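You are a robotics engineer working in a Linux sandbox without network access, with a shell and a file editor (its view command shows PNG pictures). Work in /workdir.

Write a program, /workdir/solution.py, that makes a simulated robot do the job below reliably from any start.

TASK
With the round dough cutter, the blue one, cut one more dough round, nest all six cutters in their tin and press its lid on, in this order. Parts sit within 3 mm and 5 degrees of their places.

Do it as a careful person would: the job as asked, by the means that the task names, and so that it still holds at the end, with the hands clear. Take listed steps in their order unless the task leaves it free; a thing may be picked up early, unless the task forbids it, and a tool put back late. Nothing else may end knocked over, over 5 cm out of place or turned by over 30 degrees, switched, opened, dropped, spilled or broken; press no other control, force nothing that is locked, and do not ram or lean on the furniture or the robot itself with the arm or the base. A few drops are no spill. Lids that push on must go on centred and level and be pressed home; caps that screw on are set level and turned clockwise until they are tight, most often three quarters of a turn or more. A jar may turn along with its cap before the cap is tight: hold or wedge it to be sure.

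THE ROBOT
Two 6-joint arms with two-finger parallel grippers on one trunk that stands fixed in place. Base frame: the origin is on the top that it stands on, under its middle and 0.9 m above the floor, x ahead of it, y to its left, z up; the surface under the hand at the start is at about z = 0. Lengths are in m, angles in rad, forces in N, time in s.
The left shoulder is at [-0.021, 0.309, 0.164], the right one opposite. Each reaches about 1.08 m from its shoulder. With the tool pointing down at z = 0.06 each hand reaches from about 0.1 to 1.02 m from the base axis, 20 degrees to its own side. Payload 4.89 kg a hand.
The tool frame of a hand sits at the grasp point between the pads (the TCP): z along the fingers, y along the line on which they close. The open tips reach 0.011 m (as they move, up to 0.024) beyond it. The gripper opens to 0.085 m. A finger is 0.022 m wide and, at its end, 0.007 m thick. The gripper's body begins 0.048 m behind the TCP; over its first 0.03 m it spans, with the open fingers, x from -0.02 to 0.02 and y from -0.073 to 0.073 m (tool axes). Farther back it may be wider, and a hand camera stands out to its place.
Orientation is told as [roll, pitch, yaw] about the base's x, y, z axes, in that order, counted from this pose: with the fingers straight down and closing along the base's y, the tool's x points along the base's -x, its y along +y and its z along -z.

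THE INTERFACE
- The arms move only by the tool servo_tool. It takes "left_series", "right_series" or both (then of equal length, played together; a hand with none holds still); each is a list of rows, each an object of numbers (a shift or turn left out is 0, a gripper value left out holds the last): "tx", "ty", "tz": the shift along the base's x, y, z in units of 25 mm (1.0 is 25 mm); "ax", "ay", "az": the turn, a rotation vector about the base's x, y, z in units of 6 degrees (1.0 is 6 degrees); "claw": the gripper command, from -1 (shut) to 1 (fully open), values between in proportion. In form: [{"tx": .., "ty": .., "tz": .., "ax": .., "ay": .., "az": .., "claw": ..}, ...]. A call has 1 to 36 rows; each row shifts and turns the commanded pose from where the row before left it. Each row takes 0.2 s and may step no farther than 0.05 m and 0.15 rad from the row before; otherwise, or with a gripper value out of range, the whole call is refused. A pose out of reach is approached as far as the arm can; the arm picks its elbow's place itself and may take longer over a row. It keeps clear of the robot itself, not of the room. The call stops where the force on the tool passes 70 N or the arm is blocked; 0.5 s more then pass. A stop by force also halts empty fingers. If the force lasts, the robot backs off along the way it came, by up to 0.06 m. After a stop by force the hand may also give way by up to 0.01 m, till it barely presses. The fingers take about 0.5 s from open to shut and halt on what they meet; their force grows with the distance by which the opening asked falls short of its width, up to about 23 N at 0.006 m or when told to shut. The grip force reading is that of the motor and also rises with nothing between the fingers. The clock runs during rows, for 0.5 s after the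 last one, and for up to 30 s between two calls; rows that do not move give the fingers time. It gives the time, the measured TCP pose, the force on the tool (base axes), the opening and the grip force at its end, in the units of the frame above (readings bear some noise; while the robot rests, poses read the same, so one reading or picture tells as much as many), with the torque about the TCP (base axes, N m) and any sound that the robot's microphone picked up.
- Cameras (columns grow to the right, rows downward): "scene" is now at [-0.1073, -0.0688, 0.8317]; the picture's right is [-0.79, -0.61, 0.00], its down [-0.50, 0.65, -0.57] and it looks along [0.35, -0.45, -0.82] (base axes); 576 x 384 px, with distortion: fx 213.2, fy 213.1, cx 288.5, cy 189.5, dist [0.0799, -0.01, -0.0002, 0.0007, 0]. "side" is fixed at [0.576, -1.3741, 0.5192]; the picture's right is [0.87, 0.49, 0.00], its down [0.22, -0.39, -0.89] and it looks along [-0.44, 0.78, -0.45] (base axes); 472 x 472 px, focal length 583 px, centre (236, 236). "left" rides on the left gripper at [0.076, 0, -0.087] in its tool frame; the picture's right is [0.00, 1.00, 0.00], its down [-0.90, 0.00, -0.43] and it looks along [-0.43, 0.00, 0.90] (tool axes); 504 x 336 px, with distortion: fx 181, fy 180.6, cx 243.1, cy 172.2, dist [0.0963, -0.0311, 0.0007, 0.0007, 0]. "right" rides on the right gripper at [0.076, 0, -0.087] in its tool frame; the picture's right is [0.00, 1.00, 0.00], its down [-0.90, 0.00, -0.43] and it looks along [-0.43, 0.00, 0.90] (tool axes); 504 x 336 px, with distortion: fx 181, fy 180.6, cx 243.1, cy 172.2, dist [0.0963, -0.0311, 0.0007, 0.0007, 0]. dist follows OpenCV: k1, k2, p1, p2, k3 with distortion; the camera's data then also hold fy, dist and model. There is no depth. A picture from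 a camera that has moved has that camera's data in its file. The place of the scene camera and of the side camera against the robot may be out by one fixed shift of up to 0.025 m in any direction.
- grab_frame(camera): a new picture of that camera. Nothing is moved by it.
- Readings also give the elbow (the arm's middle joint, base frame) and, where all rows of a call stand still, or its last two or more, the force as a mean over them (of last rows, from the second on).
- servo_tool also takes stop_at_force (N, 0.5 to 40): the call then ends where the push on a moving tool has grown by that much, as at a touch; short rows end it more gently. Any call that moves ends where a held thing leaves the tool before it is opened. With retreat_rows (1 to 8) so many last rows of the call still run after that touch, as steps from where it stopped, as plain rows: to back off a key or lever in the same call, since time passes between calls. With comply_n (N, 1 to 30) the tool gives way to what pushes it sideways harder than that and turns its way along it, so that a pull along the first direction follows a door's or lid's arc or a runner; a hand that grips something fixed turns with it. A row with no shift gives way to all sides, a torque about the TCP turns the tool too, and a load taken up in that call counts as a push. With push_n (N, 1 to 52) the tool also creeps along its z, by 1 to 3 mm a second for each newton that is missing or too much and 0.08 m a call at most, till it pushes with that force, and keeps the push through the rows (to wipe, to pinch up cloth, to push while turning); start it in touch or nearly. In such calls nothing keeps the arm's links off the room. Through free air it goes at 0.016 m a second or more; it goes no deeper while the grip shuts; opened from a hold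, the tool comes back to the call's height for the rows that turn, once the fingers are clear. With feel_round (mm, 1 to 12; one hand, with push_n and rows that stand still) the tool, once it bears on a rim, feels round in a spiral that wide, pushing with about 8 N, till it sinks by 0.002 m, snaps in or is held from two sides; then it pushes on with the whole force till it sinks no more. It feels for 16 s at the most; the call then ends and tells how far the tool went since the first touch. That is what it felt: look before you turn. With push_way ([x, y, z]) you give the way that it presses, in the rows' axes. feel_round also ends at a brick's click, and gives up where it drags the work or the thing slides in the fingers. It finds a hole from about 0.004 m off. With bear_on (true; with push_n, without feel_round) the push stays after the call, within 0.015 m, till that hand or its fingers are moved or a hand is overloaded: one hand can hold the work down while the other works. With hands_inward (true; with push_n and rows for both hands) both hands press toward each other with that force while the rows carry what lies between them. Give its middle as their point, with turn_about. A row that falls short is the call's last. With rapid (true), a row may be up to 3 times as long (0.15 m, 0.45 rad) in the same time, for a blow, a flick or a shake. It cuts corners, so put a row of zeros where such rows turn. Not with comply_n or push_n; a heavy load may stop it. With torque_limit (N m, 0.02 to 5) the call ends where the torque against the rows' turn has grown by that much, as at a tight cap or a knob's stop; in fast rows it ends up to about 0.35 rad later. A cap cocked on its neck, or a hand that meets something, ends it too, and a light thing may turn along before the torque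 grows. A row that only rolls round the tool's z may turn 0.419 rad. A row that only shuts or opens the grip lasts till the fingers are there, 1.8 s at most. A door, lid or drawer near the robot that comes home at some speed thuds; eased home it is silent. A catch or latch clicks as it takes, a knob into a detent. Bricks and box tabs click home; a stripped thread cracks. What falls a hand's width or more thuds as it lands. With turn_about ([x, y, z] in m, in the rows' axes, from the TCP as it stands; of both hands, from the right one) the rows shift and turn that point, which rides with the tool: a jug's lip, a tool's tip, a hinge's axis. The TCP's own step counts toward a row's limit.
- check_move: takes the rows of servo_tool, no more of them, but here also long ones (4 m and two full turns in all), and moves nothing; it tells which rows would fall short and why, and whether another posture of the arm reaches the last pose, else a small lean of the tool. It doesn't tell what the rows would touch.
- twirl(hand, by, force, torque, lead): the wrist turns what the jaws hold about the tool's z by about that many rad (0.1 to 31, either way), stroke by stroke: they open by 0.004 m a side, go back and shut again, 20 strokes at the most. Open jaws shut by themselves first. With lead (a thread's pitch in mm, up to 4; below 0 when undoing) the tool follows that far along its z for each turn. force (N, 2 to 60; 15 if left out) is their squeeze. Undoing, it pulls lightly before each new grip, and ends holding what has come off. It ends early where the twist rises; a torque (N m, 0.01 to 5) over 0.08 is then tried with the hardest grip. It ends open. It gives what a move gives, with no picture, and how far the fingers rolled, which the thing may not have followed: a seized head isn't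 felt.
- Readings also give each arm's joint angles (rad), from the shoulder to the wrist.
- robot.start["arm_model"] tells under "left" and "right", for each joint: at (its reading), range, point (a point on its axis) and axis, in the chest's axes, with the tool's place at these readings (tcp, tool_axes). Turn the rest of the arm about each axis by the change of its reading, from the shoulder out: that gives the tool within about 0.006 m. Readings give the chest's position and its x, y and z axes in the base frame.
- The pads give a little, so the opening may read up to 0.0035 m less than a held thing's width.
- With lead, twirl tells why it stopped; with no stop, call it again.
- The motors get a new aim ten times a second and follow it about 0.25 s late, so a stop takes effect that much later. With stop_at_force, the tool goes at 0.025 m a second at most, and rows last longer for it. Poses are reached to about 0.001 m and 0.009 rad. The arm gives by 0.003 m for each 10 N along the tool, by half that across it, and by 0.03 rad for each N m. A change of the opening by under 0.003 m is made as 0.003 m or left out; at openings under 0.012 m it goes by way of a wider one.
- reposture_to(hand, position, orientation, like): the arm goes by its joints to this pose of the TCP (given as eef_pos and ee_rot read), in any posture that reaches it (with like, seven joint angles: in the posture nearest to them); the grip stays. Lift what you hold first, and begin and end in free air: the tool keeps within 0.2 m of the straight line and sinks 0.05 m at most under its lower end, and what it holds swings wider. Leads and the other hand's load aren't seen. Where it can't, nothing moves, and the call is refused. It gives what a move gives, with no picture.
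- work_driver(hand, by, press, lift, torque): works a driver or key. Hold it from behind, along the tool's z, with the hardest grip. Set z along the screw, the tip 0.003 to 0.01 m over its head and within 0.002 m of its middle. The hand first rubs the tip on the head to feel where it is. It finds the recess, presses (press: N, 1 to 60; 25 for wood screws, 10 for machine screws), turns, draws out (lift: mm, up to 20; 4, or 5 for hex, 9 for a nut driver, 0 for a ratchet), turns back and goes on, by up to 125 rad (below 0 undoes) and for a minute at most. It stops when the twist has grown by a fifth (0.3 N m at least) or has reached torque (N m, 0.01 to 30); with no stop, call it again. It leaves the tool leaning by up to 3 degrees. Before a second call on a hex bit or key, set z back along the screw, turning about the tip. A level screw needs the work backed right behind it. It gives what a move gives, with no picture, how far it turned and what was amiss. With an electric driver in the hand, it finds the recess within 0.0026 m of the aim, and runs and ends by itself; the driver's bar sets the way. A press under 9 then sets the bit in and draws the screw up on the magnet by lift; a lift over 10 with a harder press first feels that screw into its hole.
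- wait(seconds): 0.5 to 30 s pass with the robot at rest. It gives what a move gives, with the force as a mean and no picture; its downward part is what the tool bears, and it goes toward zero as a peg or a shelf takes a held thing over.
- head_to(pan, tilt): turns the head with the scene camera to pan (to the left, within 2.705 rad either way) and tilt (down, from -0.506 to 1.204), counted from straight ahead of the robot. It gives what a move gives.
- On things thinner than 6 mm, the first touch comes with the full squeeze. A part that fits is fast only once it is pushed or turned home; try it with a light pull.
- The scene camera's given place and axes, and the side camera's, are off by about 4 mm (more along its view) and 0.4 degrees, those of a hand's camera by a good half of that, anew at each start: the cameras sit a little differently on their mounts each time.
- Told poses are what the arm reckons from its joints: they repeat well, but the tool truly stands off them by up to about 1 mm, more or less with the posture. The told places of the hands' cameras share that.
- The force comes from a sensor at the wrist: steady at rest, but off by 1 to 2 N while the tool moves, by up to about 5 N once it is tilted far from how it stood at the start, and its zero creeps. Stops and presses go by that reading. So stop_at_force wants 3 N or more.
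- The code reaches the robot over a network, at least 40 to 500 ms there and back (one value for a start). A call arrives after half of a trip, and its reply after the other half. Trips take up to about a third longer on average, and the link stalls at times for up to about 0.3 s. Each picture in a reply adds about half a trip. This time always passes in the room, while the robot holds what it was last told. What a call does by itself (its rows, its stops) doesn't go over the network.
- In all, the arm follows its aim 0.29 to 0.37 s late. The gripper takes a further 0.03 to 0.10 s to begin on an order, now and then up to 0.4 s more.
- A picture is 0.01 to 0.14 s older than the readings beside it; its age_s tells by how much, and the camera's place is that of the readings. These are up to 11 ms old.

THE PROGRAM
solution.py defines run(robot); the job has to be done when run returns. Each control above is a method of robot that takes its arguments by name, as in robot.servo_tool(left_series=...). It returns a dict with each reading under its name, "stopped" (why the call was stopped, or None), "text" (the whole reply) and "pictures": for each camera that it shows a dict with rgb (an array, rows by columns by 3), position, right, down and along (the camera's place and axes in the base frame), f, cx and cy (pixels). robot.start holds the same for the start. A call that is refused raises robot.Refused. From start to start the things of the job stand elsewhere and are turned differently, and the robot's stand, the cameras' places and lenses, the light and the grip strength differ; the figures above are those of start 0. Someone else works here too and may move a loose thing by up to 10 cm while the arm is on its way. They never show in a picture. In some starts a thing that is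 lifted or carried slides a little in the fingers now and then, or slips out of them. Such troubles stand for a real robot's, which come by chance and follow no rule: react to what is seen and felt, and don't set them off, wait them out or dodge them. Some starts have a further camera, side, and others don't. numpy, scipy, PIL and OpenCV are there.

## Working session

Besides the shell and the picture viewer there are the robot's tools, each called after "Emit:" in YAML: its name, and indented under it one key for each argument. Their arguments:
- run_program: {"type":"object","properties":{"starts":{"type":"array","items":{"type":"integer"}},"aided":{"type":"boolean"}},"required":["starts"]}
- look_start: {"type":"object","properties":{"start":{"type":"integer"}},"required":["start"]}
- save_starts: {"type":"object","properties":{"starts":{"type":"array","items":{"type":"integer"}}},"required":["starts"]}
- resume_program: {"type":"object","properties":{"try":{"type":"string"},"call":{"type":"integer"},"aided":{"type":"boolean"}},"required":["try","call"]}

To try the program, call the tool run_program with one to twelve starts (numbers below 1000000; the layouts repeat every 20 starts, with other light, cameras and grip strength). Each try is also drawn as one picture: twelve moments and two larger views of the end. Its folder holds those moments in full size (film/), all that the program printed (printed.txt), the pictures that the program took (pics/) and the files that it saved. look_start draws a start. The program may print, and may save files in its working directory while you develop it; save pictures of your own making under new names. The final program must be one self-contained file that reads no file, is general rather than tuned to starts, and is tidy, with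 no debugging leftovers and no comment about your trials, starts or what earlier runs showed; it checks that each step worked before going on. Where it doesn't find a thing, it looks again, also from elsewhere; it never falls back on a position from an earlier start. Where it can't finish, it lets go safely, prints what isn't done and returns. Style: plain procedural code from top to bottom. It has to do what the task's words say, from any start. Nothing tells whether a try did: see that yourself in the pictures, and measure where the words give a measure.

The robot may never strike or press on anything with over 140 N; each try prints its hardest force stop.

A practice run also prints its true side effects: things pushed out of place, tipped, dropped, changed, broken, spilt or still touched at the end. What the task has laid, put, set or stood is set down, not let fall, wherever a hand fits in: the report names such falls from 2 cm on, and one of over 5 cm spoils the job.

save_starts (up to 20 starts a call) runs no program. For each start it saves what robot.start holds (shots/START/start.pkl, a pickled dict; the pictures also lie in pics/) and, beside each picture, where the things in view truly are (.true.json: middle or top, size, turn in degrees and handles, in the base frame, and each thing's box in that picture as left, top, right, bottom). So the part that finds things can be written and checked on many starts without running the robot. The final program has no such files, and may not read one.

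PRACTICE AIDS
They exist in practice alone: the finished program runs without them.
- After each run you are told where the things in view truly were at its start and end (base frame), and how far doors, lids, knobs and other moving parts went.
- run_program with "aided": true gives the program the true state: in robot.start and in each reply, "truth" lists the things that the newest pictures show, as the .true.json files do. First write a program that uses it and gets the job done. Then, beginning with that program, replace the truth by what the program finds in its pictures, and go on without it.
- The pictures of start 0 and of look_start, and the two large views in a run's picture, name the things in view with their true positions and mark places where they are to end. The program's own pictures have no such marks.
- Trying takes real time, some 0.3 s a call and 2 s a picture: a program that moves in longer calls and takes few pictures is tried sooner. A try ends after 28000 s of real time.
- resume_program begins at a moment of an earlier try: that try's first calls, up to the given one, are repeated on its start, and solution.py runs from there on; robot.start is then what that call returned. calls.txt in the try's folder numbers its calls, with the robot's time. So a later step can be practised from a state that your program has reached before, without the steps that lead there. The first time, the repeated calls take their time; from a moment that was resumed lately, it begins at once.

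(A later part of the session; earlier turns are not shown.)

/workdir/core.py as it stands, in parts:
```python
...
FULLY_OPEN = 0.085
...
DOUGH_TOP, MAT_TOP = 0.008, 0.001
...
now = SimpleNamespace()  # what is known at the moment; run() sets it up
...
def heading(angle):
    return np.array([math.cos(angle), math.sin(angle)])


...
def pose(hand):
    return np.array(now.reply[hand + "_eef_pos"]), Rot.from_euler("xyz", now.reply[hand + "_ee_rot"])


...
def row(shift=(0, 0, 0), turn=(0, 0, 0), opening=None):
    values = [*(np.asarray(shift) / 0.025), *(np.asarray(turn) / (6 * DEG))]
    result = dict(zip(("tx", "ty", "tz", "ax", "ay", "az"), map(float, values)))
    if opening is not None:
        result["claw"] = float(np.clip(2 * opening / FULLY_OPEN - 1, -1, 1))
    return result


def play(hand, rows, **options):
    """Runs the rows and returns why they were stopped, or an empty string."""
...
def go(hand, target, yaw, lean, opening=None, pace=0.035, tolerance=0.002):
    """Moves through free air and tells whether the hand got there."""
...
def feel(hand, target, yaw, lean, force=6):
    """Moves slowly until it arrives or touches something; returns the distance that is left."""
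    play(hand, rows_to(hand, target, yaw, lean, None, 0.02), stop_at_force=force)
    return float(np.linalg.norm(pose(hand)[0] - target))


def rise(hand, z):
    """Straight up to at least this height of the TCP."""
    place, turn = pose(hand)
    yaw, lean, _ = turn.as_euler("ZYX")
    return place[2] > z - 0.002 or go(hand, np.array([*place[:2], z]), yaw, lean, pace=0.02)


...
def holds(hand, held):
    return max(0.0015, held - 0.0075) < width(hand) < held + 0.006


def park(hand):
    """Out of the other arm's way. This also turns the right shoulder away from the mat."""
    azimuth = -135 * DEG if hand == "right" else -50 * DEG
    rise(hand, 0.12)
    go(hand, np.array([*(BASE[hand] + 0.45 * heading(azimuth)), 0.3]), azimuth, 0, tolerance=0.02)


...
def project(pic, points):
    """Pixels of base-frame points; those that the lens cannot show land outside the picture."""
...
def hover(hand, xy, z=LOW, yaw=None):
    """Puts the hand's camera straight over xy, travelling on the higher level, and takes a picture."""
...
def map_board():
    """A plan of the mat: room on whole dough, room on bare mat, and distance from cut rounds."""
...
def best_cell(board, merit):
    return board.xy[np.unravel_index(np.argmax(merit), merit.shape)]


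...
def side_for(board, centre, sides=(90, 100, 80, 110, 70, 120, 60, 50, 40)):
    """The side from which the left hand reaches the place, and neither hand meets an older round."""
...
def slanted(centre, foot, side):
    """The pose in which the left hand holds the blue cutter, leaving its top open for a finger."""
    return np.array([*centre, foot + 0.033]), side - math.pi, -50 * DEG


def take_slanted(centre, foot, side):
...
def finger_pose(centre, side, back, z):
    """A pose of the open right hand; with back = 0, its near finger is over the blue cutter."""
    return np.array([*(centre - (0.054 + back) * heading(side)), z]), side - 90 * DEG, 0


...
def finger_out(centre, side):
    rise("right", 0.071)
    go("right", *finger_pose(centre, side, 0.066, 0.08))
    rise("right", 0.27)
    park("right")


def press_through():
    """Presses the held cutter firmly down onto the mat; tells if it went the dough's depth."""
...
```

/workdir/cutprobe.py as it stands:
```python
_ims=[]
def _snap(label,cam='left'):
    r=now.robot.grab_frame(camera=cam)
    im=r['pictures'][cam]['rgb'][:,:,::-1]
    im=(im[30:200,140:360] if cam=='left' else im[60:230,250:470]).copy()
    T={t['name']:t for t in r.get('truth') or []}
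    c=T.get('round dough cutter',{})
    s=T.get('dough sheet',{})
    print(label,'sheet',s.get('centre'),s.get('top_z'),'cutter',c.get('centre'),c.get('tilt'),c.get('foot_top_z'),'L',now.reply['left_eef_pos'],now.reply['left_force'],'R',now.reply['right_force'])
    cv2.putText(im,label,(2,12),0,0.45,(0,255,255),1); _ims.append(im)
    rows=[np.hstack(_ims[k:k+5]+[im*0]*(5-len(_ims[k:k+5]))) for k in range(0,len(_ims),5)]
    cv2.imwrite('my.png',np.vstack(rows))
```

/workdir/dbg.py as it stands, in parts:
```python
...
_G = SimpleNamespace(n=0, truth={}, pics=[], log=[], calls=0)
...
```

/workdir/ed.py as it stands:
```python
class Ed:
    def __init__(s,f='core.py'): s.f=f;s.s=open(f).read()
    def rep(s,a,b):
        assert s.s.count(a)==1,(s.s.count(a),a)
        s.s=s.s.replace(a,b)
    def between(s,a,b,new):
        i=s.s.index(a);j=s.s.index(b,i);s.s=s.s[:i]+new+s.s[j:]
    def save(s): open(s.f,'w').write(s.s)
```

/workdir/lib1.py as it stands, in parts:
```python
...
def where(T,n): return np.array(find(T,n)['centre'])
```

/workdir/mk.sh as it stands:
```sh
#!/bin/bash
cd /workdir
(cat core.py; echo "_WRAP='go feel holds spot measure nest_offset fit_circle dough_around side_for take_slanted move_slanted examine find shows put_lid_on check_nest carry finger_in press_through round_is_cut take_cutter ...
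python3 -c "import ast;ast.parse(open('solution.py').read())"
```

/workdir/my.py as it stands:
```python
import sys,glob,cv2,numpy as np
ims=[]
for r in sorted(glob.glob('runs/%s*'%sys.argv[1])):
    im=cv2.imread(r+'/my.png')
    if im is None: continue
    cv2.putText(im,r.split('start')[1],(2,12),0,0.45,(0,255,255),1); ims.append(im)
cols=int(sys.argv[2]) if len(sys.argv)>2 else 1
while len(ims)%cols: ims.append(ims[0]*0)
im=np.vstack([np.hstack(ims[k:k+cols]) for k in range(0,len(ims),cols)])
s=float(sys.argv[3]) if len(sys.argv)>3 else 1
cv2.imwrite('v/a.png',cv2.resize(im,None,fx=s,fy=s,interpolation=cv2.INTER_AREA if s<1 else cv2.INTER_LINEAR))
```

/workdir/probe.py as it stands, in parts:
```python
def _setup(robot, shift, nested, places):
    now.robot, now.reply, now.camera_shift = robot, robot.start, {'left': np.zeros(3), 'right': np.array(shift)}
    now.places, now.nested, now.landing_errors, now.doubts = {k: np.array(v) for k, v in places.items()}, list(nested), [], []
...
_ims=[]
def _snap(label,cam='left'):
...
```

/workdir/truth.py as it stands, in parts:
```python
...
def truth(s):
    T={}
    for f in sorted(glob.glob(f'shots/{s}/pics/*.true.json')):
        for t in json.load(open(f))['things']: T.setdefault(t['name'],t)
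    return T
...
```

Emit:
resume_program:
  try: "052_start318"
  call: 186
  aided: true

```text
start 318: the program ran to its end; ended at 358 s after 25 calls; force stops 0; side effects: cutter is still touched; picture: runs/053_start318/film.png
truly, at the start (base frame, m): round dough cutter middle [0.216, -0.239, 0.018], turned 2.0 degrees; dough sheet middle [0.389, -0.266, 0.004]; cutter tin middle [0.188, -0.675, 0.022], turned -90.0 degrees; giant dough cutter middle [0.001, -0.66, 0.017], turned -75.0 degrees; wide dough cutter middle [0.162, -0.815, 0.017], turned -90.0 degrees; large dough cutter middle [0.275, -0.886, 0.017], turned -32.0 degrees; small dough cutter middle [0.256, -0.769, 0.017], turned -63.0 degrees; tiny dough cutter middle [0.336, -0.642, 0.017], turned 127.0 degrees; cutter tin lid middle [0.022, -0.93, 0.019], turned -102.0 degrees; serving plate middle [0.45, -0.83, 0.01], turned -90.0 degrees; mug middle [0.51, -0.985, 0.048], turned -150.0 degrees; kitchen scale middle [0.32, -1.07, 0.009], turned -90.0 degrees; kitchen scale tare button middle [0.234, -1.125, 0.019], slid to -0.0 (shut 0.0, open 0.002); measuring jug middle [0.64, -0.815, 0.073], turned -120.0 degrees; kettle switch middle [0.606, -1.032, 0.038], turned to -0.0 degrees (shut 0.0, open 14.0); kettle lid middle [0.715, -1.017, 0.215], turned to -0.0 degrees (shut 0.0, open 82.0)
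truly, at the end (base frame, m): round dough cutter middle [0.364, -0.275, 0.07], turned -21.0 degrees; dough sheet middle [0.39, -0.266, 0.005]; cutter tin middle [0.188, -0.675, 0.022], turned -90.0 degrees; giant dough cutter middle [0.001, -0.66, 0.017], turned -75.0 degrees; wide dough cutter middle [0.162, -0.815, 0.017], turned -90.0 degrees; large dough cutter middle [0.275, -0.886, 0.017], turned -32.0 degrees; small dough cutter middle [0.256, -0.769, 0.017], turned -63.0 degrees; tiny dough cutter middle [0.336, -0.642, 0.017], turned 127.0 degrees; cutter tin lid middle [0.022, -0.93, 0.019], turned -102.0 degrees; silicone baking mat middle [0.45, -0.25, 0.0], its own corners [[0.199, 0.099, 0.0], [0.198, -0.6, 0.0], [0.701, -0.6, 0.0], [0.701, 0.1, 0.0]], 99% lying open; dough round middle [0.274, -0.304, 0.006]; dough round middle [0.284, -0.364, 0.005]; dough scrap middle [0.253, -0.345, 0.004]; artificial mandarin plant middle [0.568, -0.518, 0.119], turned -40.0 degrees
truly, parts that move: kitchen scale tare button slides from 0 (shut) to 2 (open) mm: -0 at the start, -0 to -0 on the way, -0 at the end; kettle switch turns from 0 (shut) to 14 (open) degrees: -0 at the start, -0 to -0 on the way, -0 at the end; kettle lid turns from 0 (shut) to 82 (open) degrees: -0 at the start, -0 to -0 on the way, -0 at the end
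up sheet [0.39, -0.266, 0.005] 0.05 cutter [0.365, -0.275, 0.048] 2 [0.03, 0.066] L [0.3643, -0.2753, 0.0585] [2.4, -1.6, -3.3] R [-0.2, -0.1, 1.1]
red share 0.00
down sheet [0.39, -0.266, 0.005] 0.028 cutter [0.364, -0.274, 0.027] 2 [0.009, 0.045] L [0.3634, -0.2748, 0.0371] [2.9, -1.3, -1.3] R [-0.2, -0.5, 0.7]
finger sheet [0.39, -0.266, 0.005] 0.028 cutter [0.364, -0.274, 0.027] 2 [0.009, 0.045] L [0.3634, -0.2747, 0.0371] [2.6, -1.7, -1.6] R [0.0, 0.5, 2.7]
up sheet [0.39, -0.266, 0.005] 0.046 cutter [0.366, -0.274, 0.045] 2 [0.027, 0.063] L [0.3656, -0.2745, 0.0549] [2.0, -1.6, -2.8] R [-0.2, 0.5, 2.6]
red share 0.00
down sheet [0.39, -0.266, 0.005] 0.029 cutter [0.365, -0.274, 0.027] 2 [0.009, 0.045] L [0.3644, -0.2738, 0.0375] [3.0, -1.6, -1.1] R [0.2, 0.0, 0.2]
finger sheet [0.39, -0.266, 0.005] 0.029 cutter [0.365, -0.274, 0.027] 2 [0.009, 0.045] L [0.3643, -0.2739, 0.0375] [3.0, -1.2, -1.4] R [-0.2, -0.1, 3.8]
up sheet [0.39, -0.266, 0.005] 0.046 cutter [0.364, -0.275, 0.044] 2 [0.026, 0.062] L [0.3642, -0.2758, 0.0542] [2.3, -1.5, -2.3] R [-0.3, 0.5, 3.2]
red share 0.00
out sheet [0.39, -0.266, 0.005] 0.046 cutter [0.364, -0.275, 0.044] 2 [0.026, 0.062] L [0.3642, -0.2757, 0.0542] [2.1, -1.6, -2.3] R [-0.2, -0.1, 0.7]
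high sheet [0.39, -0.266, 0.005] 0.072 cutter [0.364, -0.275, 0.07] 2 [0.052, 0.088] L [0.3639, -0.2754, 0.0802] [2.8, -1.6, -2.4] R [0.1, -0.3, 0.8]
```

```bash
cd /workdir && python3 my.py 053 1 1.3
```

```text
(no output)
```

View /workdir/v/a.png

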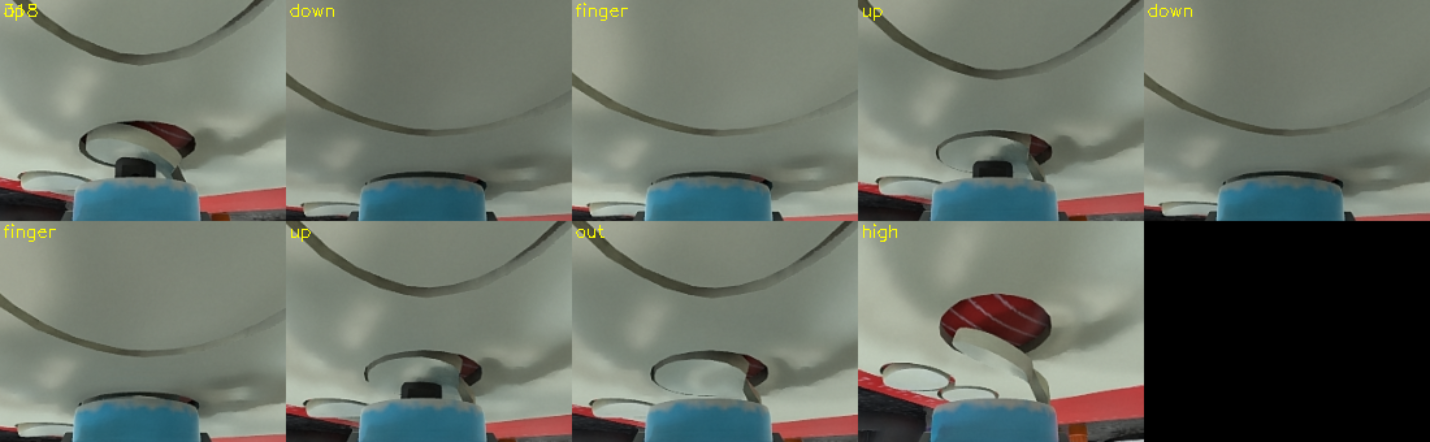

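```bash
cd /workdir && cat setup_probe.py cutprobe.py > probe.py; cat >> probe.py <<'E'
def _probe(robot):
    _setup(robot,(0,0,0),[],{})
    p,R=pose('right'); side=R.as_euler('ZYX')[0]+math.pi/2; c=p[:2]+0.054*heading(side)
    for k in range(8):
        play('left',[row((0,0,-0.00075))]*2+[row()]*2); _snap('s%d'%k)
    play("left", [row((0, 0, 0.005))] * 4)
    go("left", *slanted(c, 0.022, side), pace=0.008); _snap('up')
_run=_probe
E
./mk.sh probe.py
```

```text
(no output)
```

Emit:
resume_program:
  try: "052_start318"
  call: 181
  aided: true

```text
start 318: the program ran to its end; ended at 337 s after 19 calls; force stops 0; side effects: cutter is still touched; dough sheet is still touched; picture: runs/054_start318/film.png
truly, at the start (base frame, m): round dough cutter middle [0.216, -0.239, 0.018], turned 2.0 degrees; dough sheet middle [0.389, -0.266, 0.004]; cutter tin middle [0.188, -0.675, 0.022], turned -90.0 degrees; giant dough cutter middle [0.001, -0.66, 0.017], turned -75.0 degrees; wide dough cutter middle [0.162, -0.815, 0.017], turned -90.0 degrees; large dough cutter middle [0.275, -0.886, 0.017], turned -32.0 degrees; small dough cutter middle [0.256, -0.769, 0.017], turned -63.0 degrees; tiny dough cutter middle [0.336, -0.642, 0.017], turned 127.0 degrees; cutter tin lid middle [0.022, -0.93, 0.019], turned -102.0 degrees; serving plate middle [0.45, -0.83, 0.01], turned -90.0 degrees; mug middle [0.51, -0.985, 0.048], turned -150.0 degrees; kitchen scale middle [0.32, -1.07, 0.009], turned -90.0 degrees; kitchen scale tare button middle [0.234, -1.125, 0.019], slid to -0.0 (shut 0.0, open 0.002); measuring jug middle [0.64, -0.815, 0.073], turned -120.0 degrees; kettle switch middle [0.606, -1.032, 0.038], turned to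 -0.0 degrees (shut 0.0, open 14.0); kettle lid middle [0.715, -1.017, 0.215], turned to -0.0 degrees (shut 0.0, open 82.0)
truly, at the end (base frame, m): round dough cutter middle [0.364, -0.275, 0.039], turned -19.0 degrees; dough sheet middle [0.39, -0.266, 0.005]; cutter tin middle [0.188, -0.675, 0.022], turned -90.0 degrees; giant dough cutter middle [0.001, -0.66, 0.017], turned -75.0 degrees; wide dough cutter middle [0.162, -0.815, 0.017], turned -90.0 degrees; large dough cutter middle [0.275, -0.886, 0.017], turned -32.0 degrees; small dough cutter middle [0.256, -0.769, 0.017], turned -63.0 degrees; tiny dough cutter middle [0.336, -0.642, 0.017], turned 127.0 degrees; cutter tin lid middle [0.022, -0.93, 0.019], turned -102.0 degrees; dough round middle [0.274, -0.304, 0.006]; dough round middle [0.284, -0.364, 0.005]; dough scrap middle [0.252, -0.345, 0.004]; silicone baking mat middle [0.45, -0.25, 0.0], its own corners [[0.199, 0.099, 0.0], [0.198, -0.6, 0.0], [0.701, -0.6, 0.0], [0.701, 0.1, 0.0]], 99% lying open; artificial mandarin plant middle [0.568, -0.518, 0.119], turned -40.0 degrees
truly, parts that move: kitchen scale tare button slides from 0 (shut) to 2 (open) mm: -0 at the start, -0 to -0 on the way, -0 at the end; kettle switch turns from 0 (shut) to 14 (open) degrees: -0 at the start, -0 to -0 on the way, -0 at the end; kettle lid turns from 0 (shut) to 82 (open) degrees: -0 at the start, -0 to -0 on the way, -0 at the end
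s0 sheet [0.39, -0.266, 0.005] 0.009 cutter [0.365, -0.275, 0.024] 0 [0.007, 0.041] L [0.3648, -0.2752, 0.0396] [2.5, -1.2, -1.3] R [-0.2, -0.3, 0.3]
s1 sheet [0.39, -0.266, 0.005] 0.009 cutter [0.365, -0.275, 0.022] 0 [0.005, 0.039] L [0.3647, -0.2752, 0.0385] [2.7, -1.1, -0.1] R [-0.1, -0.2, 0.3]
s2 sheet [0.39, -0.266, 0.005] 0.009 cutter [0.365, -0.275, 0.02] 0 [0.003, 0.037] L [0.3649, -0.2754, 0.036] [2.4, -1.6, -1.6] R [-0.2, -0.5, 0.4]
s3 sheet [0.39, -0.266, 0.005] 0.009 cutter [0.365, -0.275, 0.019] 0 [0.002, 0.036] L [0.365, -0.2753, 0.0348] [2.7, -1.1, -1.4] R [-0.2, -0.3, 0.3]
s4 sheet [0.39, -0.266, 0.005] 0.017 cutter [0.365, -0.275, 0.018] 0 [0.001, 0.035] L [0.3647, -0.2752, 0.0338] [1.3, -1.1, 0.9] R [-0.2, -0.3, 0.4]
s5 sheet [0.39, -0.266, 0.005] 0.016 cutter [0.365, -0.275, 0.017] 0 [0.0, 0.034] L [0.3647, -0.2751, 0.0332] [1.6, -1.2, 1.6] R [0.2, -0.4, 0.4]
s6 sheet [0.39, -0.266, 0.005] 0.016 cutter [0.365, -0.275, 0.017] 0 [0.0, 0.034] L [0.3648, -0.2751, 0.0332] [1.3, -0.5, 5.7] R [0.0, -0.3, 0.5]
s7 sheet [0.39, -0.266, 0.005] 0.016 cutter [0.365, -0.275, 0.017] 0 [0.0, 0.034] L [0.3649, -0.2751, 0.0331] [0.1, -0.3, 10.1] R [-0.1, -0.4, 0.6]
up sheet [0.39, -0.266, 0.005] 0.022 cutter [0.363, -0.275, 0.039] 0 [0.022, 0.056] L [0.3633, -0.275, 0.055] [2.4, -1.6, -2.7] R [0.1, -0.4, 0.8]
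```

```bash
cd /workdir && cat setup_probe.py cutprobe.py > probe.py; cat >> probe.py <<'E'
def _probe(robot):
    _setup(robot,(0,0,0),[],{})
    p,R=pose('right'); side=R.as_euler('ZYX')[0]+math.pi/2; c=p[:2]+0.054*heading(side)
    for k in range(4):
        go("left", *slanted(c, DOUGH_TOP-0.004, side), pace=0.008)
        play("left", [row((0,0,-0.0008))]*20, stop_at_force=10); _snap('pressed')
        play("left", [row((0, 0, 0.005))] * 4)
        go("left", *slanted(c, 0.020, side), pace=0.008); _snap('up')
    finger_out(c,side); _snap('out')
    rise('left',0.08); _snap('high')
_run=_probe
E
./mk.sh probe.py
```

```text
(no output)
```

Emit:
resume_program:
  try: "052_start318"
  call: 186
  aided: true

```text
start 318: the program ran to its end; ended at 372 s after 31 calls; force stops 0; side effects: cutter is still touched; dough sheet is still touched; picture: runs/055_start318/film.png
truly, at the start (base frame, m): round dough cutter middle [0.216, -0.239, 0.018], turned 2.0 degrees; dough sheet middle [0.389, -0.266, 0.004]; cutter tin middle [0.188, -0.675, 0.022], turned -90.0 degrees; giant dough cutter middle [0.001, -0.66, 0.017], turned -75.0 degrees; wide dough cutter middle [0.162, -0.815, 0.017], turned -90.0 degrees; large dough cutter middle [0.275, -0.886, 0.017], turned -32.0 degrees; small dough cutter middle [0.256, -0.769, 0.017], turned -63.0 degrees; tiny dough cutter middle [0.336, -0.642, 0.017], turned 127.0 degrees; cutter tin lid middle [0.022, -0.93, 0.019], turned -102.0 degrees; serving plate middle [0.45, -0.83, 0.01], turned -90.0 degrees; mug middle [0.51, -0.985, 0.048], turned -150.0 degrees; kitchen scale middle [0.32, -1.07, 0.009], turned -90.0 degrees; kitchen scale tare button middle [0.234, -1.125, 0.019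], slid to -0.0 (shut 0.0, open 0.002); measuring jug middle [0.64, -0.815, 0.073], turned -120.0 degrees; kettle switch middle [0.606, -1.032, 0.038], turned to -0.0 degrees (shut 0.0, open 14.0); kettle lid middle [0.715, -1.017, 0.215], turned to -0.0 degrees (shut 0.0, open 82.0)
truly, at the end (base frame, m): round dough cutter middle [0.365, -0.274, 0.069], turned -20.0 degrees; dough sheet middle [0.389, -0.266, 0.005]; cutter tin middle [0.188, -0.675, 0.022], turned -90.0 degrees; giant dough cutter middle [0.001, -0.66, 0.017], turned -75.0 degrees; wide dough cutter middle [0.162, -0.815, 0.017], turned -90.0 degrees; large dough cutter middle [0.275, -0.886, 0.017], turned -32.0 degrees; small dough cutter middle [0.256, -0.769, 0.017], turned -63.0 degrees; tiny dough cutter middle [0.336, -0.642, 0.017], turned 127.0 degrees; cutter tin lid middle [0.022, -0.93, 0.019], turned -102.0 degrees; silicone baking mat middle [0.45, -0.251, 0.0], its own corners [[0.198, 0.098, 0.0], [0.198, -0.6, 0.0], [0.701, -0.6, 0.0], [0.701, 0.098, 0.0]], 99% lying open; dough round middle [0.275, -0.305, 0.006]; dough round middle [0.284, -0.364, 0.005]; dough scrap middle [0.254, -0.345, 0.004]; artificial mandarin plant middle [0.568, -0.518, 0.119], turned -40.0 degrees
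truly, parts that move: kitchen scale tare button slides from 0 (shut) to 2 (open) mm: -0 at the start, -0 to -0 on the way, -0 at the end; kettle switch turns from 0 (shut) to 14 (open) degrees: -0 at the start, -0 to -0 on the way, -0 at the end; kettle lid turns from 0 (shut) to 82 (open) degrees: -0 at the start, -0 to -0 on the way, -0 at the end
pressed sheet [0.388, -0.266, 0.005] 0.029 cutter [0.367, -0.274, 0.026] 1 [0.008, 0.043] L [0.367, -0.2738, 0.0358] [4.6, -1.3, 0.4] R [0.0, -0.3, 0.5]
up sheet [0.388, -0.266, 0.005] 0.048 cutter [0.365, -0.275, 0.043] 1 [0.025, 0.06] L [0.3649, -0.2754, 0.0529] [2.5, -0.9, -2.7] R [-0.4, -0.4, 0.6]
pressed sheet [0.389, -0.267, 0.005] 0.04 cutter [0.364, -0.272, 0.025] 1 [0.008, 0.043] L [0.3638, -0.2729, 0.0355] [1.5, -0.6, 0.6] R [-0.1, -0.2, 0.8]
up sheet [0.389, -0.266, 0.005] 0.06 cutter [0.365, -0.275, 0.043] 1 [0.025, 0.06] L [0.3647, -0.2748, 0.0529] [2.5, -1.2, -2.2] R [-0.2, 0.1, 0.9]
pressed sheet [0.389, -0.266, 0.005] 0.044 cutter [0.365, -0.275, 0.025] 1 [0.007, 0.042] L [0.3644, -0.275, 0.0347] [2.6, -1.8, 1.0] R [-0.2, -0.1, 0.7]
up sheet [0.389, -0.266, 0.005] 0.064 cutter [0.364, -0.274, 0.043] 1 [0.025, 0.061] L [0.364, -0.2745, 0.0529] [1.8, -1.9, -3.1] R [-0.3, -0.1, 1.0]
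pressed sheet [0.389, -0.266, 0.005] 0.046 cutter [0.365, -0.275, 0.025] 1 [0.007, 0.043] L [0.3652, -0.2753, 0.0351] [2.5, -1.3, 0.3] R [0.0, -0.2, 1.1]
up sheet [0.389, -0.266, 0.005] 0.063 cutter [0.365, -0.274, 0.042] 1 [0.025, 0.06] L [0.3642, -0.2742, 0.0527] [2.6, -1.7, -2.1] R [-0.3, -0.2, 0.7]
out sheet [0.389, -0.266, 0.005] 0.069 cutter [0.365, -0.274, 0.043] 1 [0.025, 0.06] L [0.3643, -0.2742, 0.0528] [2.7, -1.6, -2.3] R [0.9, -0.7, -0.1]
high sheet [0.389, -0.266, 0.005] 0.099 cutter [0.365, -0.274, 0.069] 1 [0.052, 0.087] L [0.3644, -0.2744, 0.0798] [2.8, -1.6, -2.5] R [0.8, -0.6, 0.3]
```

```bash
cd /workdir && python3 my.py 055 1 1.2
```

```text
(no output)
```

View /workdir/v/a.png

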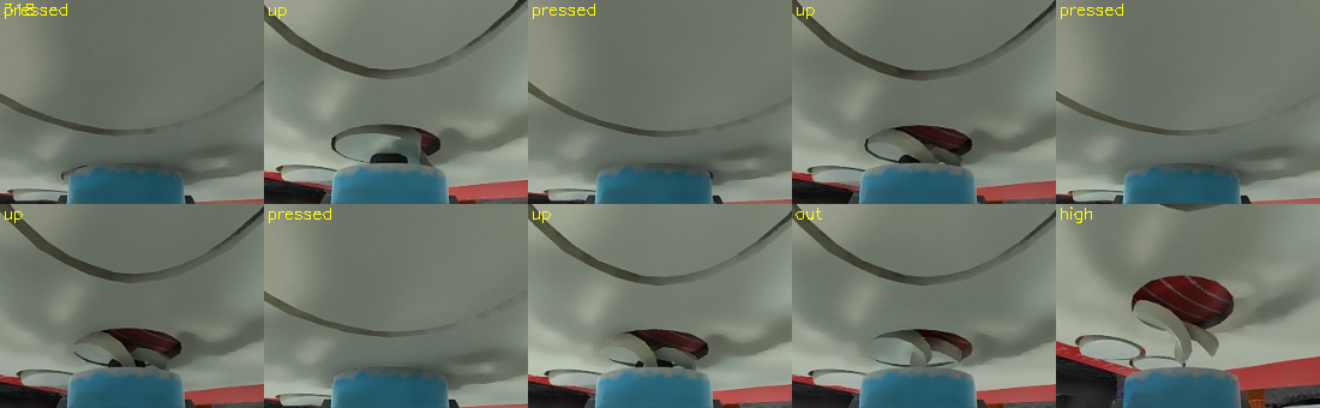

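```bash
cd /workdir && cat setup_probe.py cutprobe.py > probe.py; cat >> probe.py <<'E'
def _top(c,side,label):
    pic=hover('right',c-0.02*heading(side),0.11,side+math.pi); u,v=project(pic,np.array([*c,0.01])).astype(int)
    _ims.append(cv2.resize(pic['rgb'][v-34:v+34,u-44:u+44,::-1],(220,170),interpolation=cv2.INTER_CUBIC))
def _probe(robot):
    _setup(robot,(0,0,0),[],{})
    p,R=pose('right'); side=R.as_euler('ZYX')[0]+math.pi/2; c=p[:2]+0.054*heading(side)
    rise("right", 0.071); go("right", *finger_pose(c, side, 0.066, 0.11))
    _top(c,side,'before')
    for k in range(3):
        play('left',[row((0,0,-0.00075))]*(7 if k==0 else 3)+[row()]*2); _top(c,side,''); _snap('s%d'%k)
    play("left", [row((0, 0, 0.005))] * 4); _snap('up'); _top(c,side,''); _snap('up')
_run=_probe
E
./mk.sh probe.py
```

```text
(no output)
```

Emit:
resume_program:
  try: "052_start318"
  call: 181
  aided: true

```text
start 318: the program ran to its end; ended at 340 s after 21 calls; force stops 0; side effects: cutter is still touched; picture: runs/056_start318/film.png
truly, at the start (base frame, m): round dough cutter middle [0.216, -0.239, 0.018], turned 2.0 degrees; dough sheet middle [0.389, -0.266, 0.004]; cutter tin middle [0.188, -0.675, 0.022], turned -90.0 degrees; giant dough cutter middle [0.001, -0.66, 0.017], turned -75.0 degrees; wide dough cutter middle [0.162, -0.815, 0.017], turned -90.0 degrees; large dough cutter middle [0.275, -0.886, 0.017], turned -32.0 degrees; small dough cutter middle [0.256, -0.769, 0.017], turned -63.0 degrees; tiny dough cutter middle [0.336, -0.642, 0.017], turned 127.0 degrees; cutter tin lid middle [0.022, -0.93, 0.019], turned -102.0 degrees; serving plate middle [0.45, -0.83, 0.01], turned -90.0 degrees; mug middle [0.51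, -0.985, 0.048], turned -150.0 degrees; kitchen scale middle [0.32, -1.07, 0.009], turned -90.0 degrees; kitchen scale tare button middle [0.234, -1.125, 0.019], slid to -0.0 (shut 0.0, open 0.002); measuring jug middle [0.64, -0.815, 0.073], turned -120.0 degrees; kettle switch middle [0.606, -1.032, 0.038], turned to -0.0 degrees (shut 0.0, open 14.0); kettle lid middle [0.715, -1.017, 0.215], turned to -0.0 degrees (shut 0.0, open 82.0)
truly, at the end (base frame, m): round dough cutter middle [0.365, -0.275, 0.035], turned -19.0 degrees; dough sheet middle [0.39, -0.266, 0.005]; cutter tin middle [0.188, -0.675, 0.022], turned -90.0 degrees; giant dough cutter middle [0.001, -0.66, 0.017], turned -75.0 degrees; wide dough cutter middle [0.162, -0.815, 0.017], turned -90.0 degrees; large dough cutter middle [0.275, -0.886, 0.017], turned -32.0 degrees; small dough cutter middle [0.256, -0.769, 0.017], turned -63.0 degrees; tiny dough cutter middle [0.336, -0.642, 0.017], turned 127.0 degrees; cutter tin lid middle [0.022, -0.93, 0.019], turned -102.0 degrees; silicone baking mat middle [0.45, -0.25, 0.0], its own corners [[0.199, 0.099, 0.0], [0.198, -0.6, 0.0], [0.701, -0.6, 0.0], [0.701, 0.1, 0.0]], 99% lying open; dough round middle [0.274, -0.304, 0.006]; dough round middle [0.284, -0.364, 0.005]; dough scrap middle [0.252, -0.345, 0.004]; artificial mandarin plant middle [0.568, -0.518, 0.119], turned -40.0 degrees
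truly, parts that move: kitchen scale tare button slides from 0 (shut) to 2 (open) mm: -0 at the start, -0 to -0 on the way, -0 at the end; kettle switch turns from 0 (shut) to 14 (open) degrees: -0 at the start, -0 to -0 on the way, -0 at the end; kettle lid turns from 0 (shut) to 82 (open) degrees: -0 at the start, -0 to -0 on the way, -0 at the end
s0 sheet [0.39, -0.266, 0.005] 0.009 cutter [0.365, -0.275, 0.02] 0 [0.003, 0.037] L [0.3649, -0.2752, 0.0355] [2.4, -1.1, -1.7] R [-0.1, -0.5, -0.1]
s1 sheet [0.39, -0.266, 0.005] 0.017 cutter [0.365, -0.275, 0.018] 0 [0.001, 0.035] L [0.3646, -0.275, 0.0337] [1.7, -1.0, 1.1] R [0.2, -0.6, 0.1]
s2 sheet [0.39, -0.266, 0.005] 0.016 cutter [0.365, -0.275, 0.017] 0 [0.0, 0.034] L [0.3645, -0.275, 0.0331] [1.7, -0.8, 3.8] R [0.1, -0.2, 0.4]
up sheet [0.39, -0.266, 0.005] 0.033 cutter [0.365, -0.275, 0.035] 1 [0.017, 0.052] L [0.3645, -0.2749, 0.0507] [2.1, -1.6, -2.5] R [0.4, 0.2, 0.2]
up sheet [0.39, -0.266, 0.005] 0.033 cutter [0.365, -0.275, 0.035] 1 [0.017, 0.052] L [0.3645, -0.2749, 0.0508] [2.1, -1.7, -2.6] R [0.3, 0.1, -0.1]
```

```bash
cd /workdir && python3 my.py 056 1 1.3
```

```text
(no output)
```

View /workdir/v/a.png

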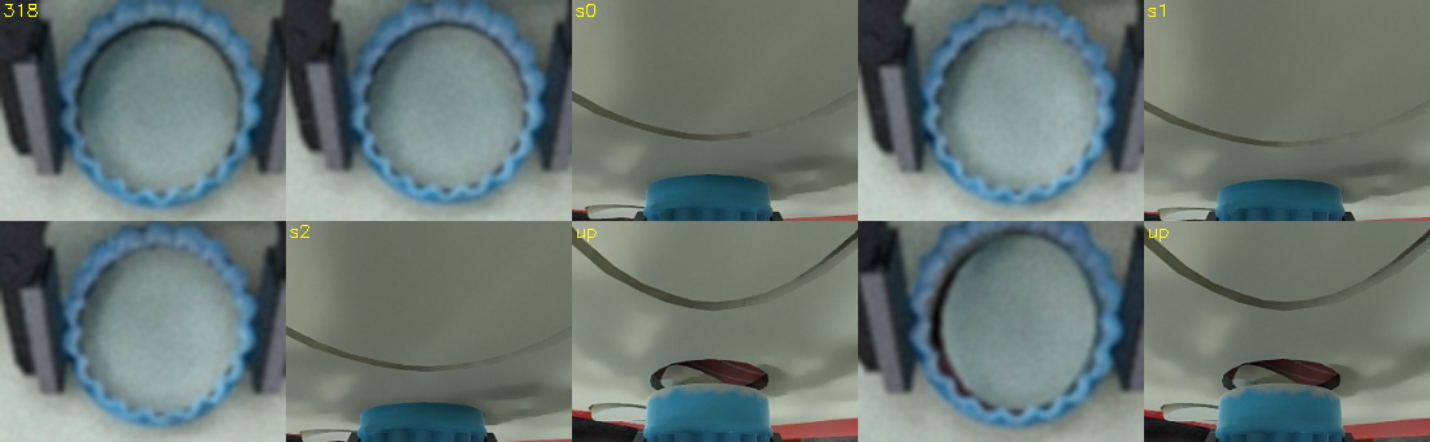

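```bash
cd /workdir && python3 - <<'E'
from ed import Ed
e=Ed()
e.between('def press_through():','def stamp','''def press_through():
    """Presses the held cutter slowly down until the mat stops it; tells if it went the dough's depth."""
    start = pose("left")[0][2]
    for force in (10, 22):
        play("left", [row((0, 0, -0.0007))] * 25, stop_at_force=force)
        if start - pose("left")[0][2] > DOUGH_TOP - MAT_TOP - 0.0007:
            return True
    return False


''')
e.save()
E
cat setup_probe.py > probe.py; cat >> probe.py <<'E'
_out=[];_ims=[]
def _S():
    r=now.robot.grab_frame(camera='left'); T={t['name']:t for t in r['truth']}
    return r,T.get('dough sheet',{}),T.get('round dough cutter',{})
def _probe(robot):
    _setup(robot,(0,0,0),[],{})
    park('right'); board=map_board()
    t=np.array(_G.truth['round dough cutter']['centre']); c=t[:2]
    side=math.pi/2
    take_slanted(c,DOUGH_TOP if t[2]>0.02 else MAT_TOP,side_for(board,c))
    spots=[]
    room=board.room.copy(); room[board.xy[...,0]>0.45]=0
    room[board.xy[...,1]<_G.truth['dough sheet']['centre'][1]-0.07]=0
    for k in range(7):
        ok=room>0.037
        if not ok.any(): break
        p=best_cell(board,np.where(ok,board.xy[...,1]-0.3*board.xy[...,0],-9)); spots.append(p)
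        room[np.linalg.norm(board.xy-p,axis=-1)<0.069]=0
    try:
        for c in spots:
            rise('left',0.062); go('left',*slanted(c,0.027,side),pace=0.025)
            if not holds('left',0.06): _out.append('lost'); break
            k=_S()[2]; dz=k['foot_top_z'][0]-0.027; cc=np.array(k['centre'][:2])
            go('left',*slanted(c,0.0095-dz,side),pace=0.008)
            go("right", *finger_pose(cc, side, 0.046, max(0.066,pose('right')[0][2])),FULLY_OPEN); go("right", *finger_pose(cc, side, 0.046, 0.066))
            if not(feel("right", *finger_pose(cc, side, 0, 0.066), force=5) < 0.003 and feel("right", *finger_pose(cc, side, 0, 0.0215), force=5) < 0.004): _out.append('nofinger'); break
            z0=pose('left')[0][2]; n=_G.calls; press_through(); n=_G.calls-n; d=z0-pose('left')[0][2]
            r,s,k=_S(); o='%d:d%.0f f%d t%d'%(n,d*1e3,k['foot_top_z'][0]*1e3,s['top_z']*1e3)
            play("left", [row((0, 0, 0.005))] * 4); go("left", *slanted(c, 0.025-dz, side), pace=0.008)
            r,s,k=_S(); _out.append(o+'>%d'%(s['top_z']*1e3)); _ims.append(r['pictures']['left']['rgb'][60:150,185:305,::-1].copy())
            rise("right", 0.071); go("right", *finger_pose(cc, side, 0.11, 0.09))
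            if s['top_z']>0.033: break
    finally:
        print(', '.join(_out)); cv2.imwrite('my.png',np.hstack((_ims+[np.zeros((90,120,3),np.uint8)]*7)[:7]))
_run=_probe
E
cp probe.py probe_many.py; ./mk.sh probe.py
```

```text
(no output)
```

Emit:
run_program:
  starts: [318,302]
  aided: true

```text
start 318: the program ran to its end; ended at 193 s after 112 calls; force stops 0; side effects: cutter is still touched; picture: runs/057_start318/film.png
truly, at the start (base frame, m): round dough cutter middle [0.216, -0.239, 0.018], turned 2.0 degrees; dough sheet middle [0.389, -0.266, 0.004]; cutter tin middle [0.188, -0.675, 0.022], turned -90.0 degrees; giant dough cutter middle [0.001, -0.66, 0.017], turned -75.0 degrees; wide dough cutter middle [0.162, -0.815, 0.017], turned -90.0 degrees; large dough cutter middle [0.275, -0.886, 0.017], turned -32.0 degrees; small dough cutter middle [0.256, -0.769, 0.017], turned -63.0 degrees; tiny dough cutter middle [0.336, -0.642, 0.017], turned 127.0 degrees; cutter tin lid middle [0.022, -0.93, 0.019], turned -102.0 degrees; serving plate middle [0.45, -0.83, 0.01], turned -90.0 degrees; mug middle [0.51, -0.985, 0.048], turned -150.0 degrees; kitchen scale middle [0.32, -1.07, 0.009], turned -90.0 degrees; kitchen scale tare button middle [0.234, -1.125, 0.019], slid to -0.0 (shut 0.0, open 0.002); measuring jug middle [0.64, -0.815, 0.073], turned -120.0 degrees; kettle switch middle [0.606, -1.032, 0.038], turned to -0.0 degrees (shut 0.0, open 14.0); kettle lid middle [0.715, -1.017, 0.215], turned to -0.0 degrees (shut 0.0, open 82.0)
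truly, at the end (base frame, m): round dough cutter middle [0.344, -0.293, 0.043], turned 0.0 degrees; dough sheet middle [0.383, -0.268, 0.005]; cutter tin middle [0.188, -0.675, 0.022], turned -90.0 degrees; giant dough cutter middle [0.001, -0.66, 0.017], turned -75.0 degrees; wide dough cutter middle [0.162, -0.815, 0.017], turned -90.0 degrees; large dough cutter middle [0.275, -0.886, 0.017], turned -32.0 degrees; small dough cutter middle [0.256, -0.769, 0.017], turned -63.0 degrees; tiny dough cutter middle [0.336, -0.642, 0.017], turned 127.0 degrees; cutter tin lid middle [0.022, -0.93, 0.019], turned -102.0 degrees; dough round middle [0.269, -0.308, 0.005]; dough round middle [0.281, -0.368, 0.005]; dough scrap middle [0.25, -0.349, 0.004]; silicone baking mat middle [0.446, -0.253, 0.0], its own corners [[0.196, 0.096, 0.0], [0.199, -0.604, 0.0], [0.702, -0.597, 0.0], [0.695, 0.092, 0.0]], 100% lying open; artificial mandarin plant middle [0.568, -0.517, 0.119], turned -39.0 degrees; serving plate middle [0.45, -0.83, 0.01], turned -90.0 degrees
truly, parts that move: kitchen scale tare button slides from 0 (shut) to 2 (open) mm: -0 at the start, -0 to -0 on the way, -0 at the end; kettle switch turns from 0 (shut) to 14 (open) degrees: -0 at the start, -0 to -0 on the way, -0 at the end; kettle lid turns from 0 (shut) to 82 (open) degrees: -0 at the start, -0 to -0 on the way, -0 at the end
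1:d9 f1 t11>9, 1:d10 f1 t17>9, 1:d10 f1 t17>26, 1:d10 f1 t15>10, 1:d9 f1 t17>10, 1:d11 f1 t13>10, 1:d9 f1 t17>10

start 302: the program ran to its end; ended at 238 s after 120 calls; force stops 0; side effects: cutter is still touched; picture: runs/057_start302/film.png
truly, at the start (base frame, m): round dough cutter middle [0.217, -0.413, 0.018], turned -105.0 degrees; dough sheet middle [0.389, -0.166, 0.004]; cutter tin middle [0.183, -0.588, 0.022], turned -92.0 degrees; giant dough cutter middle [0.012, -0.66, 0.017], turned 120.0 degrees; wide dough cutter middle [0.162, -0.715, 0.017], turned -90.0 degrees; large dough cutter middle [0.269, -0.775, 0.017], turned -21.0 degrees; small dough cutter middle [0.307, -0.64, 0.017], turned -106.0 degrees; tiny dough cutter middle [0.352, -0.55, 0.017], turned 74.0 degrees; cutter tin lid middle [0.056, -0.883, 0.019], turned -126.0 degrees; kitchen scale tare button middle [0.234, -1.025, 0.019], slid to -0.0 (shut 0.0, open 0.002); silicone baking mat middle [0.45, -0.15, 0.0], its own corners [[0.199, 0.2, 0.0], [0.198, -0.5, 0.0], [0.701, -0.5, 0.0], [0.702, 0.2, 0.0]], 99% lying open; kitchen scale middle [0.32, -0.97, 0.009], turned -90.0 degrees; artificial mandarin plant middle [0.568, -0.418, 0.119], turned -40.0 degrees; dough round middle [0.274, -0.204, 0.006]; mug middle [0.51, -0.885, 0.048], turned -150.0 degrees; dough round middle [0.284, -0.264, 0.005]
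truly, at the end (base frame, m): round dough cutter middle [0.338, -0.19, 0.043], turned -68.0 degrees; dough sheet middle [0.389, -0.166, 0.005]; cutter tin middle [0.183, -0.588, 0.022], turned -92.0 degrees; giant dough cutter middle [0.012, -0.66, 0.017], turned 120.0 degrees; wide dough cutter middle [0.162, -0.715, 0.017], turned -90.0 degrees; large dough cutter middle [0.269, -0.775, 0.017], turned -21.0 degrees; small dough cutter middle [0.307, -0.64, 0.017], turned -106.0 degrees; tiny dough cutter middle [0.352, -0.55, 0.017], turned 74.0 degrees; cutter tin lid middle [0.056, -0.883, 0.019], turned -126.0 degrees; dough round middle [0.274, -0.203, 0.005]; dough round middle [0.284, -0.263, 0.005]; dough scrap middle [0.253, -0.245, 0.004]; silicone baking mat middle [0.45, -0.152, 0.0], its own corners [[0.203, 0.197, 0.0], [0.198, -0.498, 0.0], [0.701, -0.5, 0.0], [0.7, 0.196, 0.0]], 99% lying open; artificial mandarin plant middle [0.568, -0.418, 0.119], turned -40.0 degrees; serving plate middle [0.45, -0.73, 0.01], turned -90.0 degrees
truly, parts that move: kitchen scale tare button slides from 0 (shut) to 2 (open) mm: -0 at the start, -0 to -0 on the way, -0 at the end
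1:d8 f1 t17>9, 1:d9 f1 t11>10, 1:d9 f1 t12>10, 1:d10 f1 t17>10, 1:d9 f1 t11>10, 1:d11 f0 t10>10, 1:d8 f0 t10>10
```

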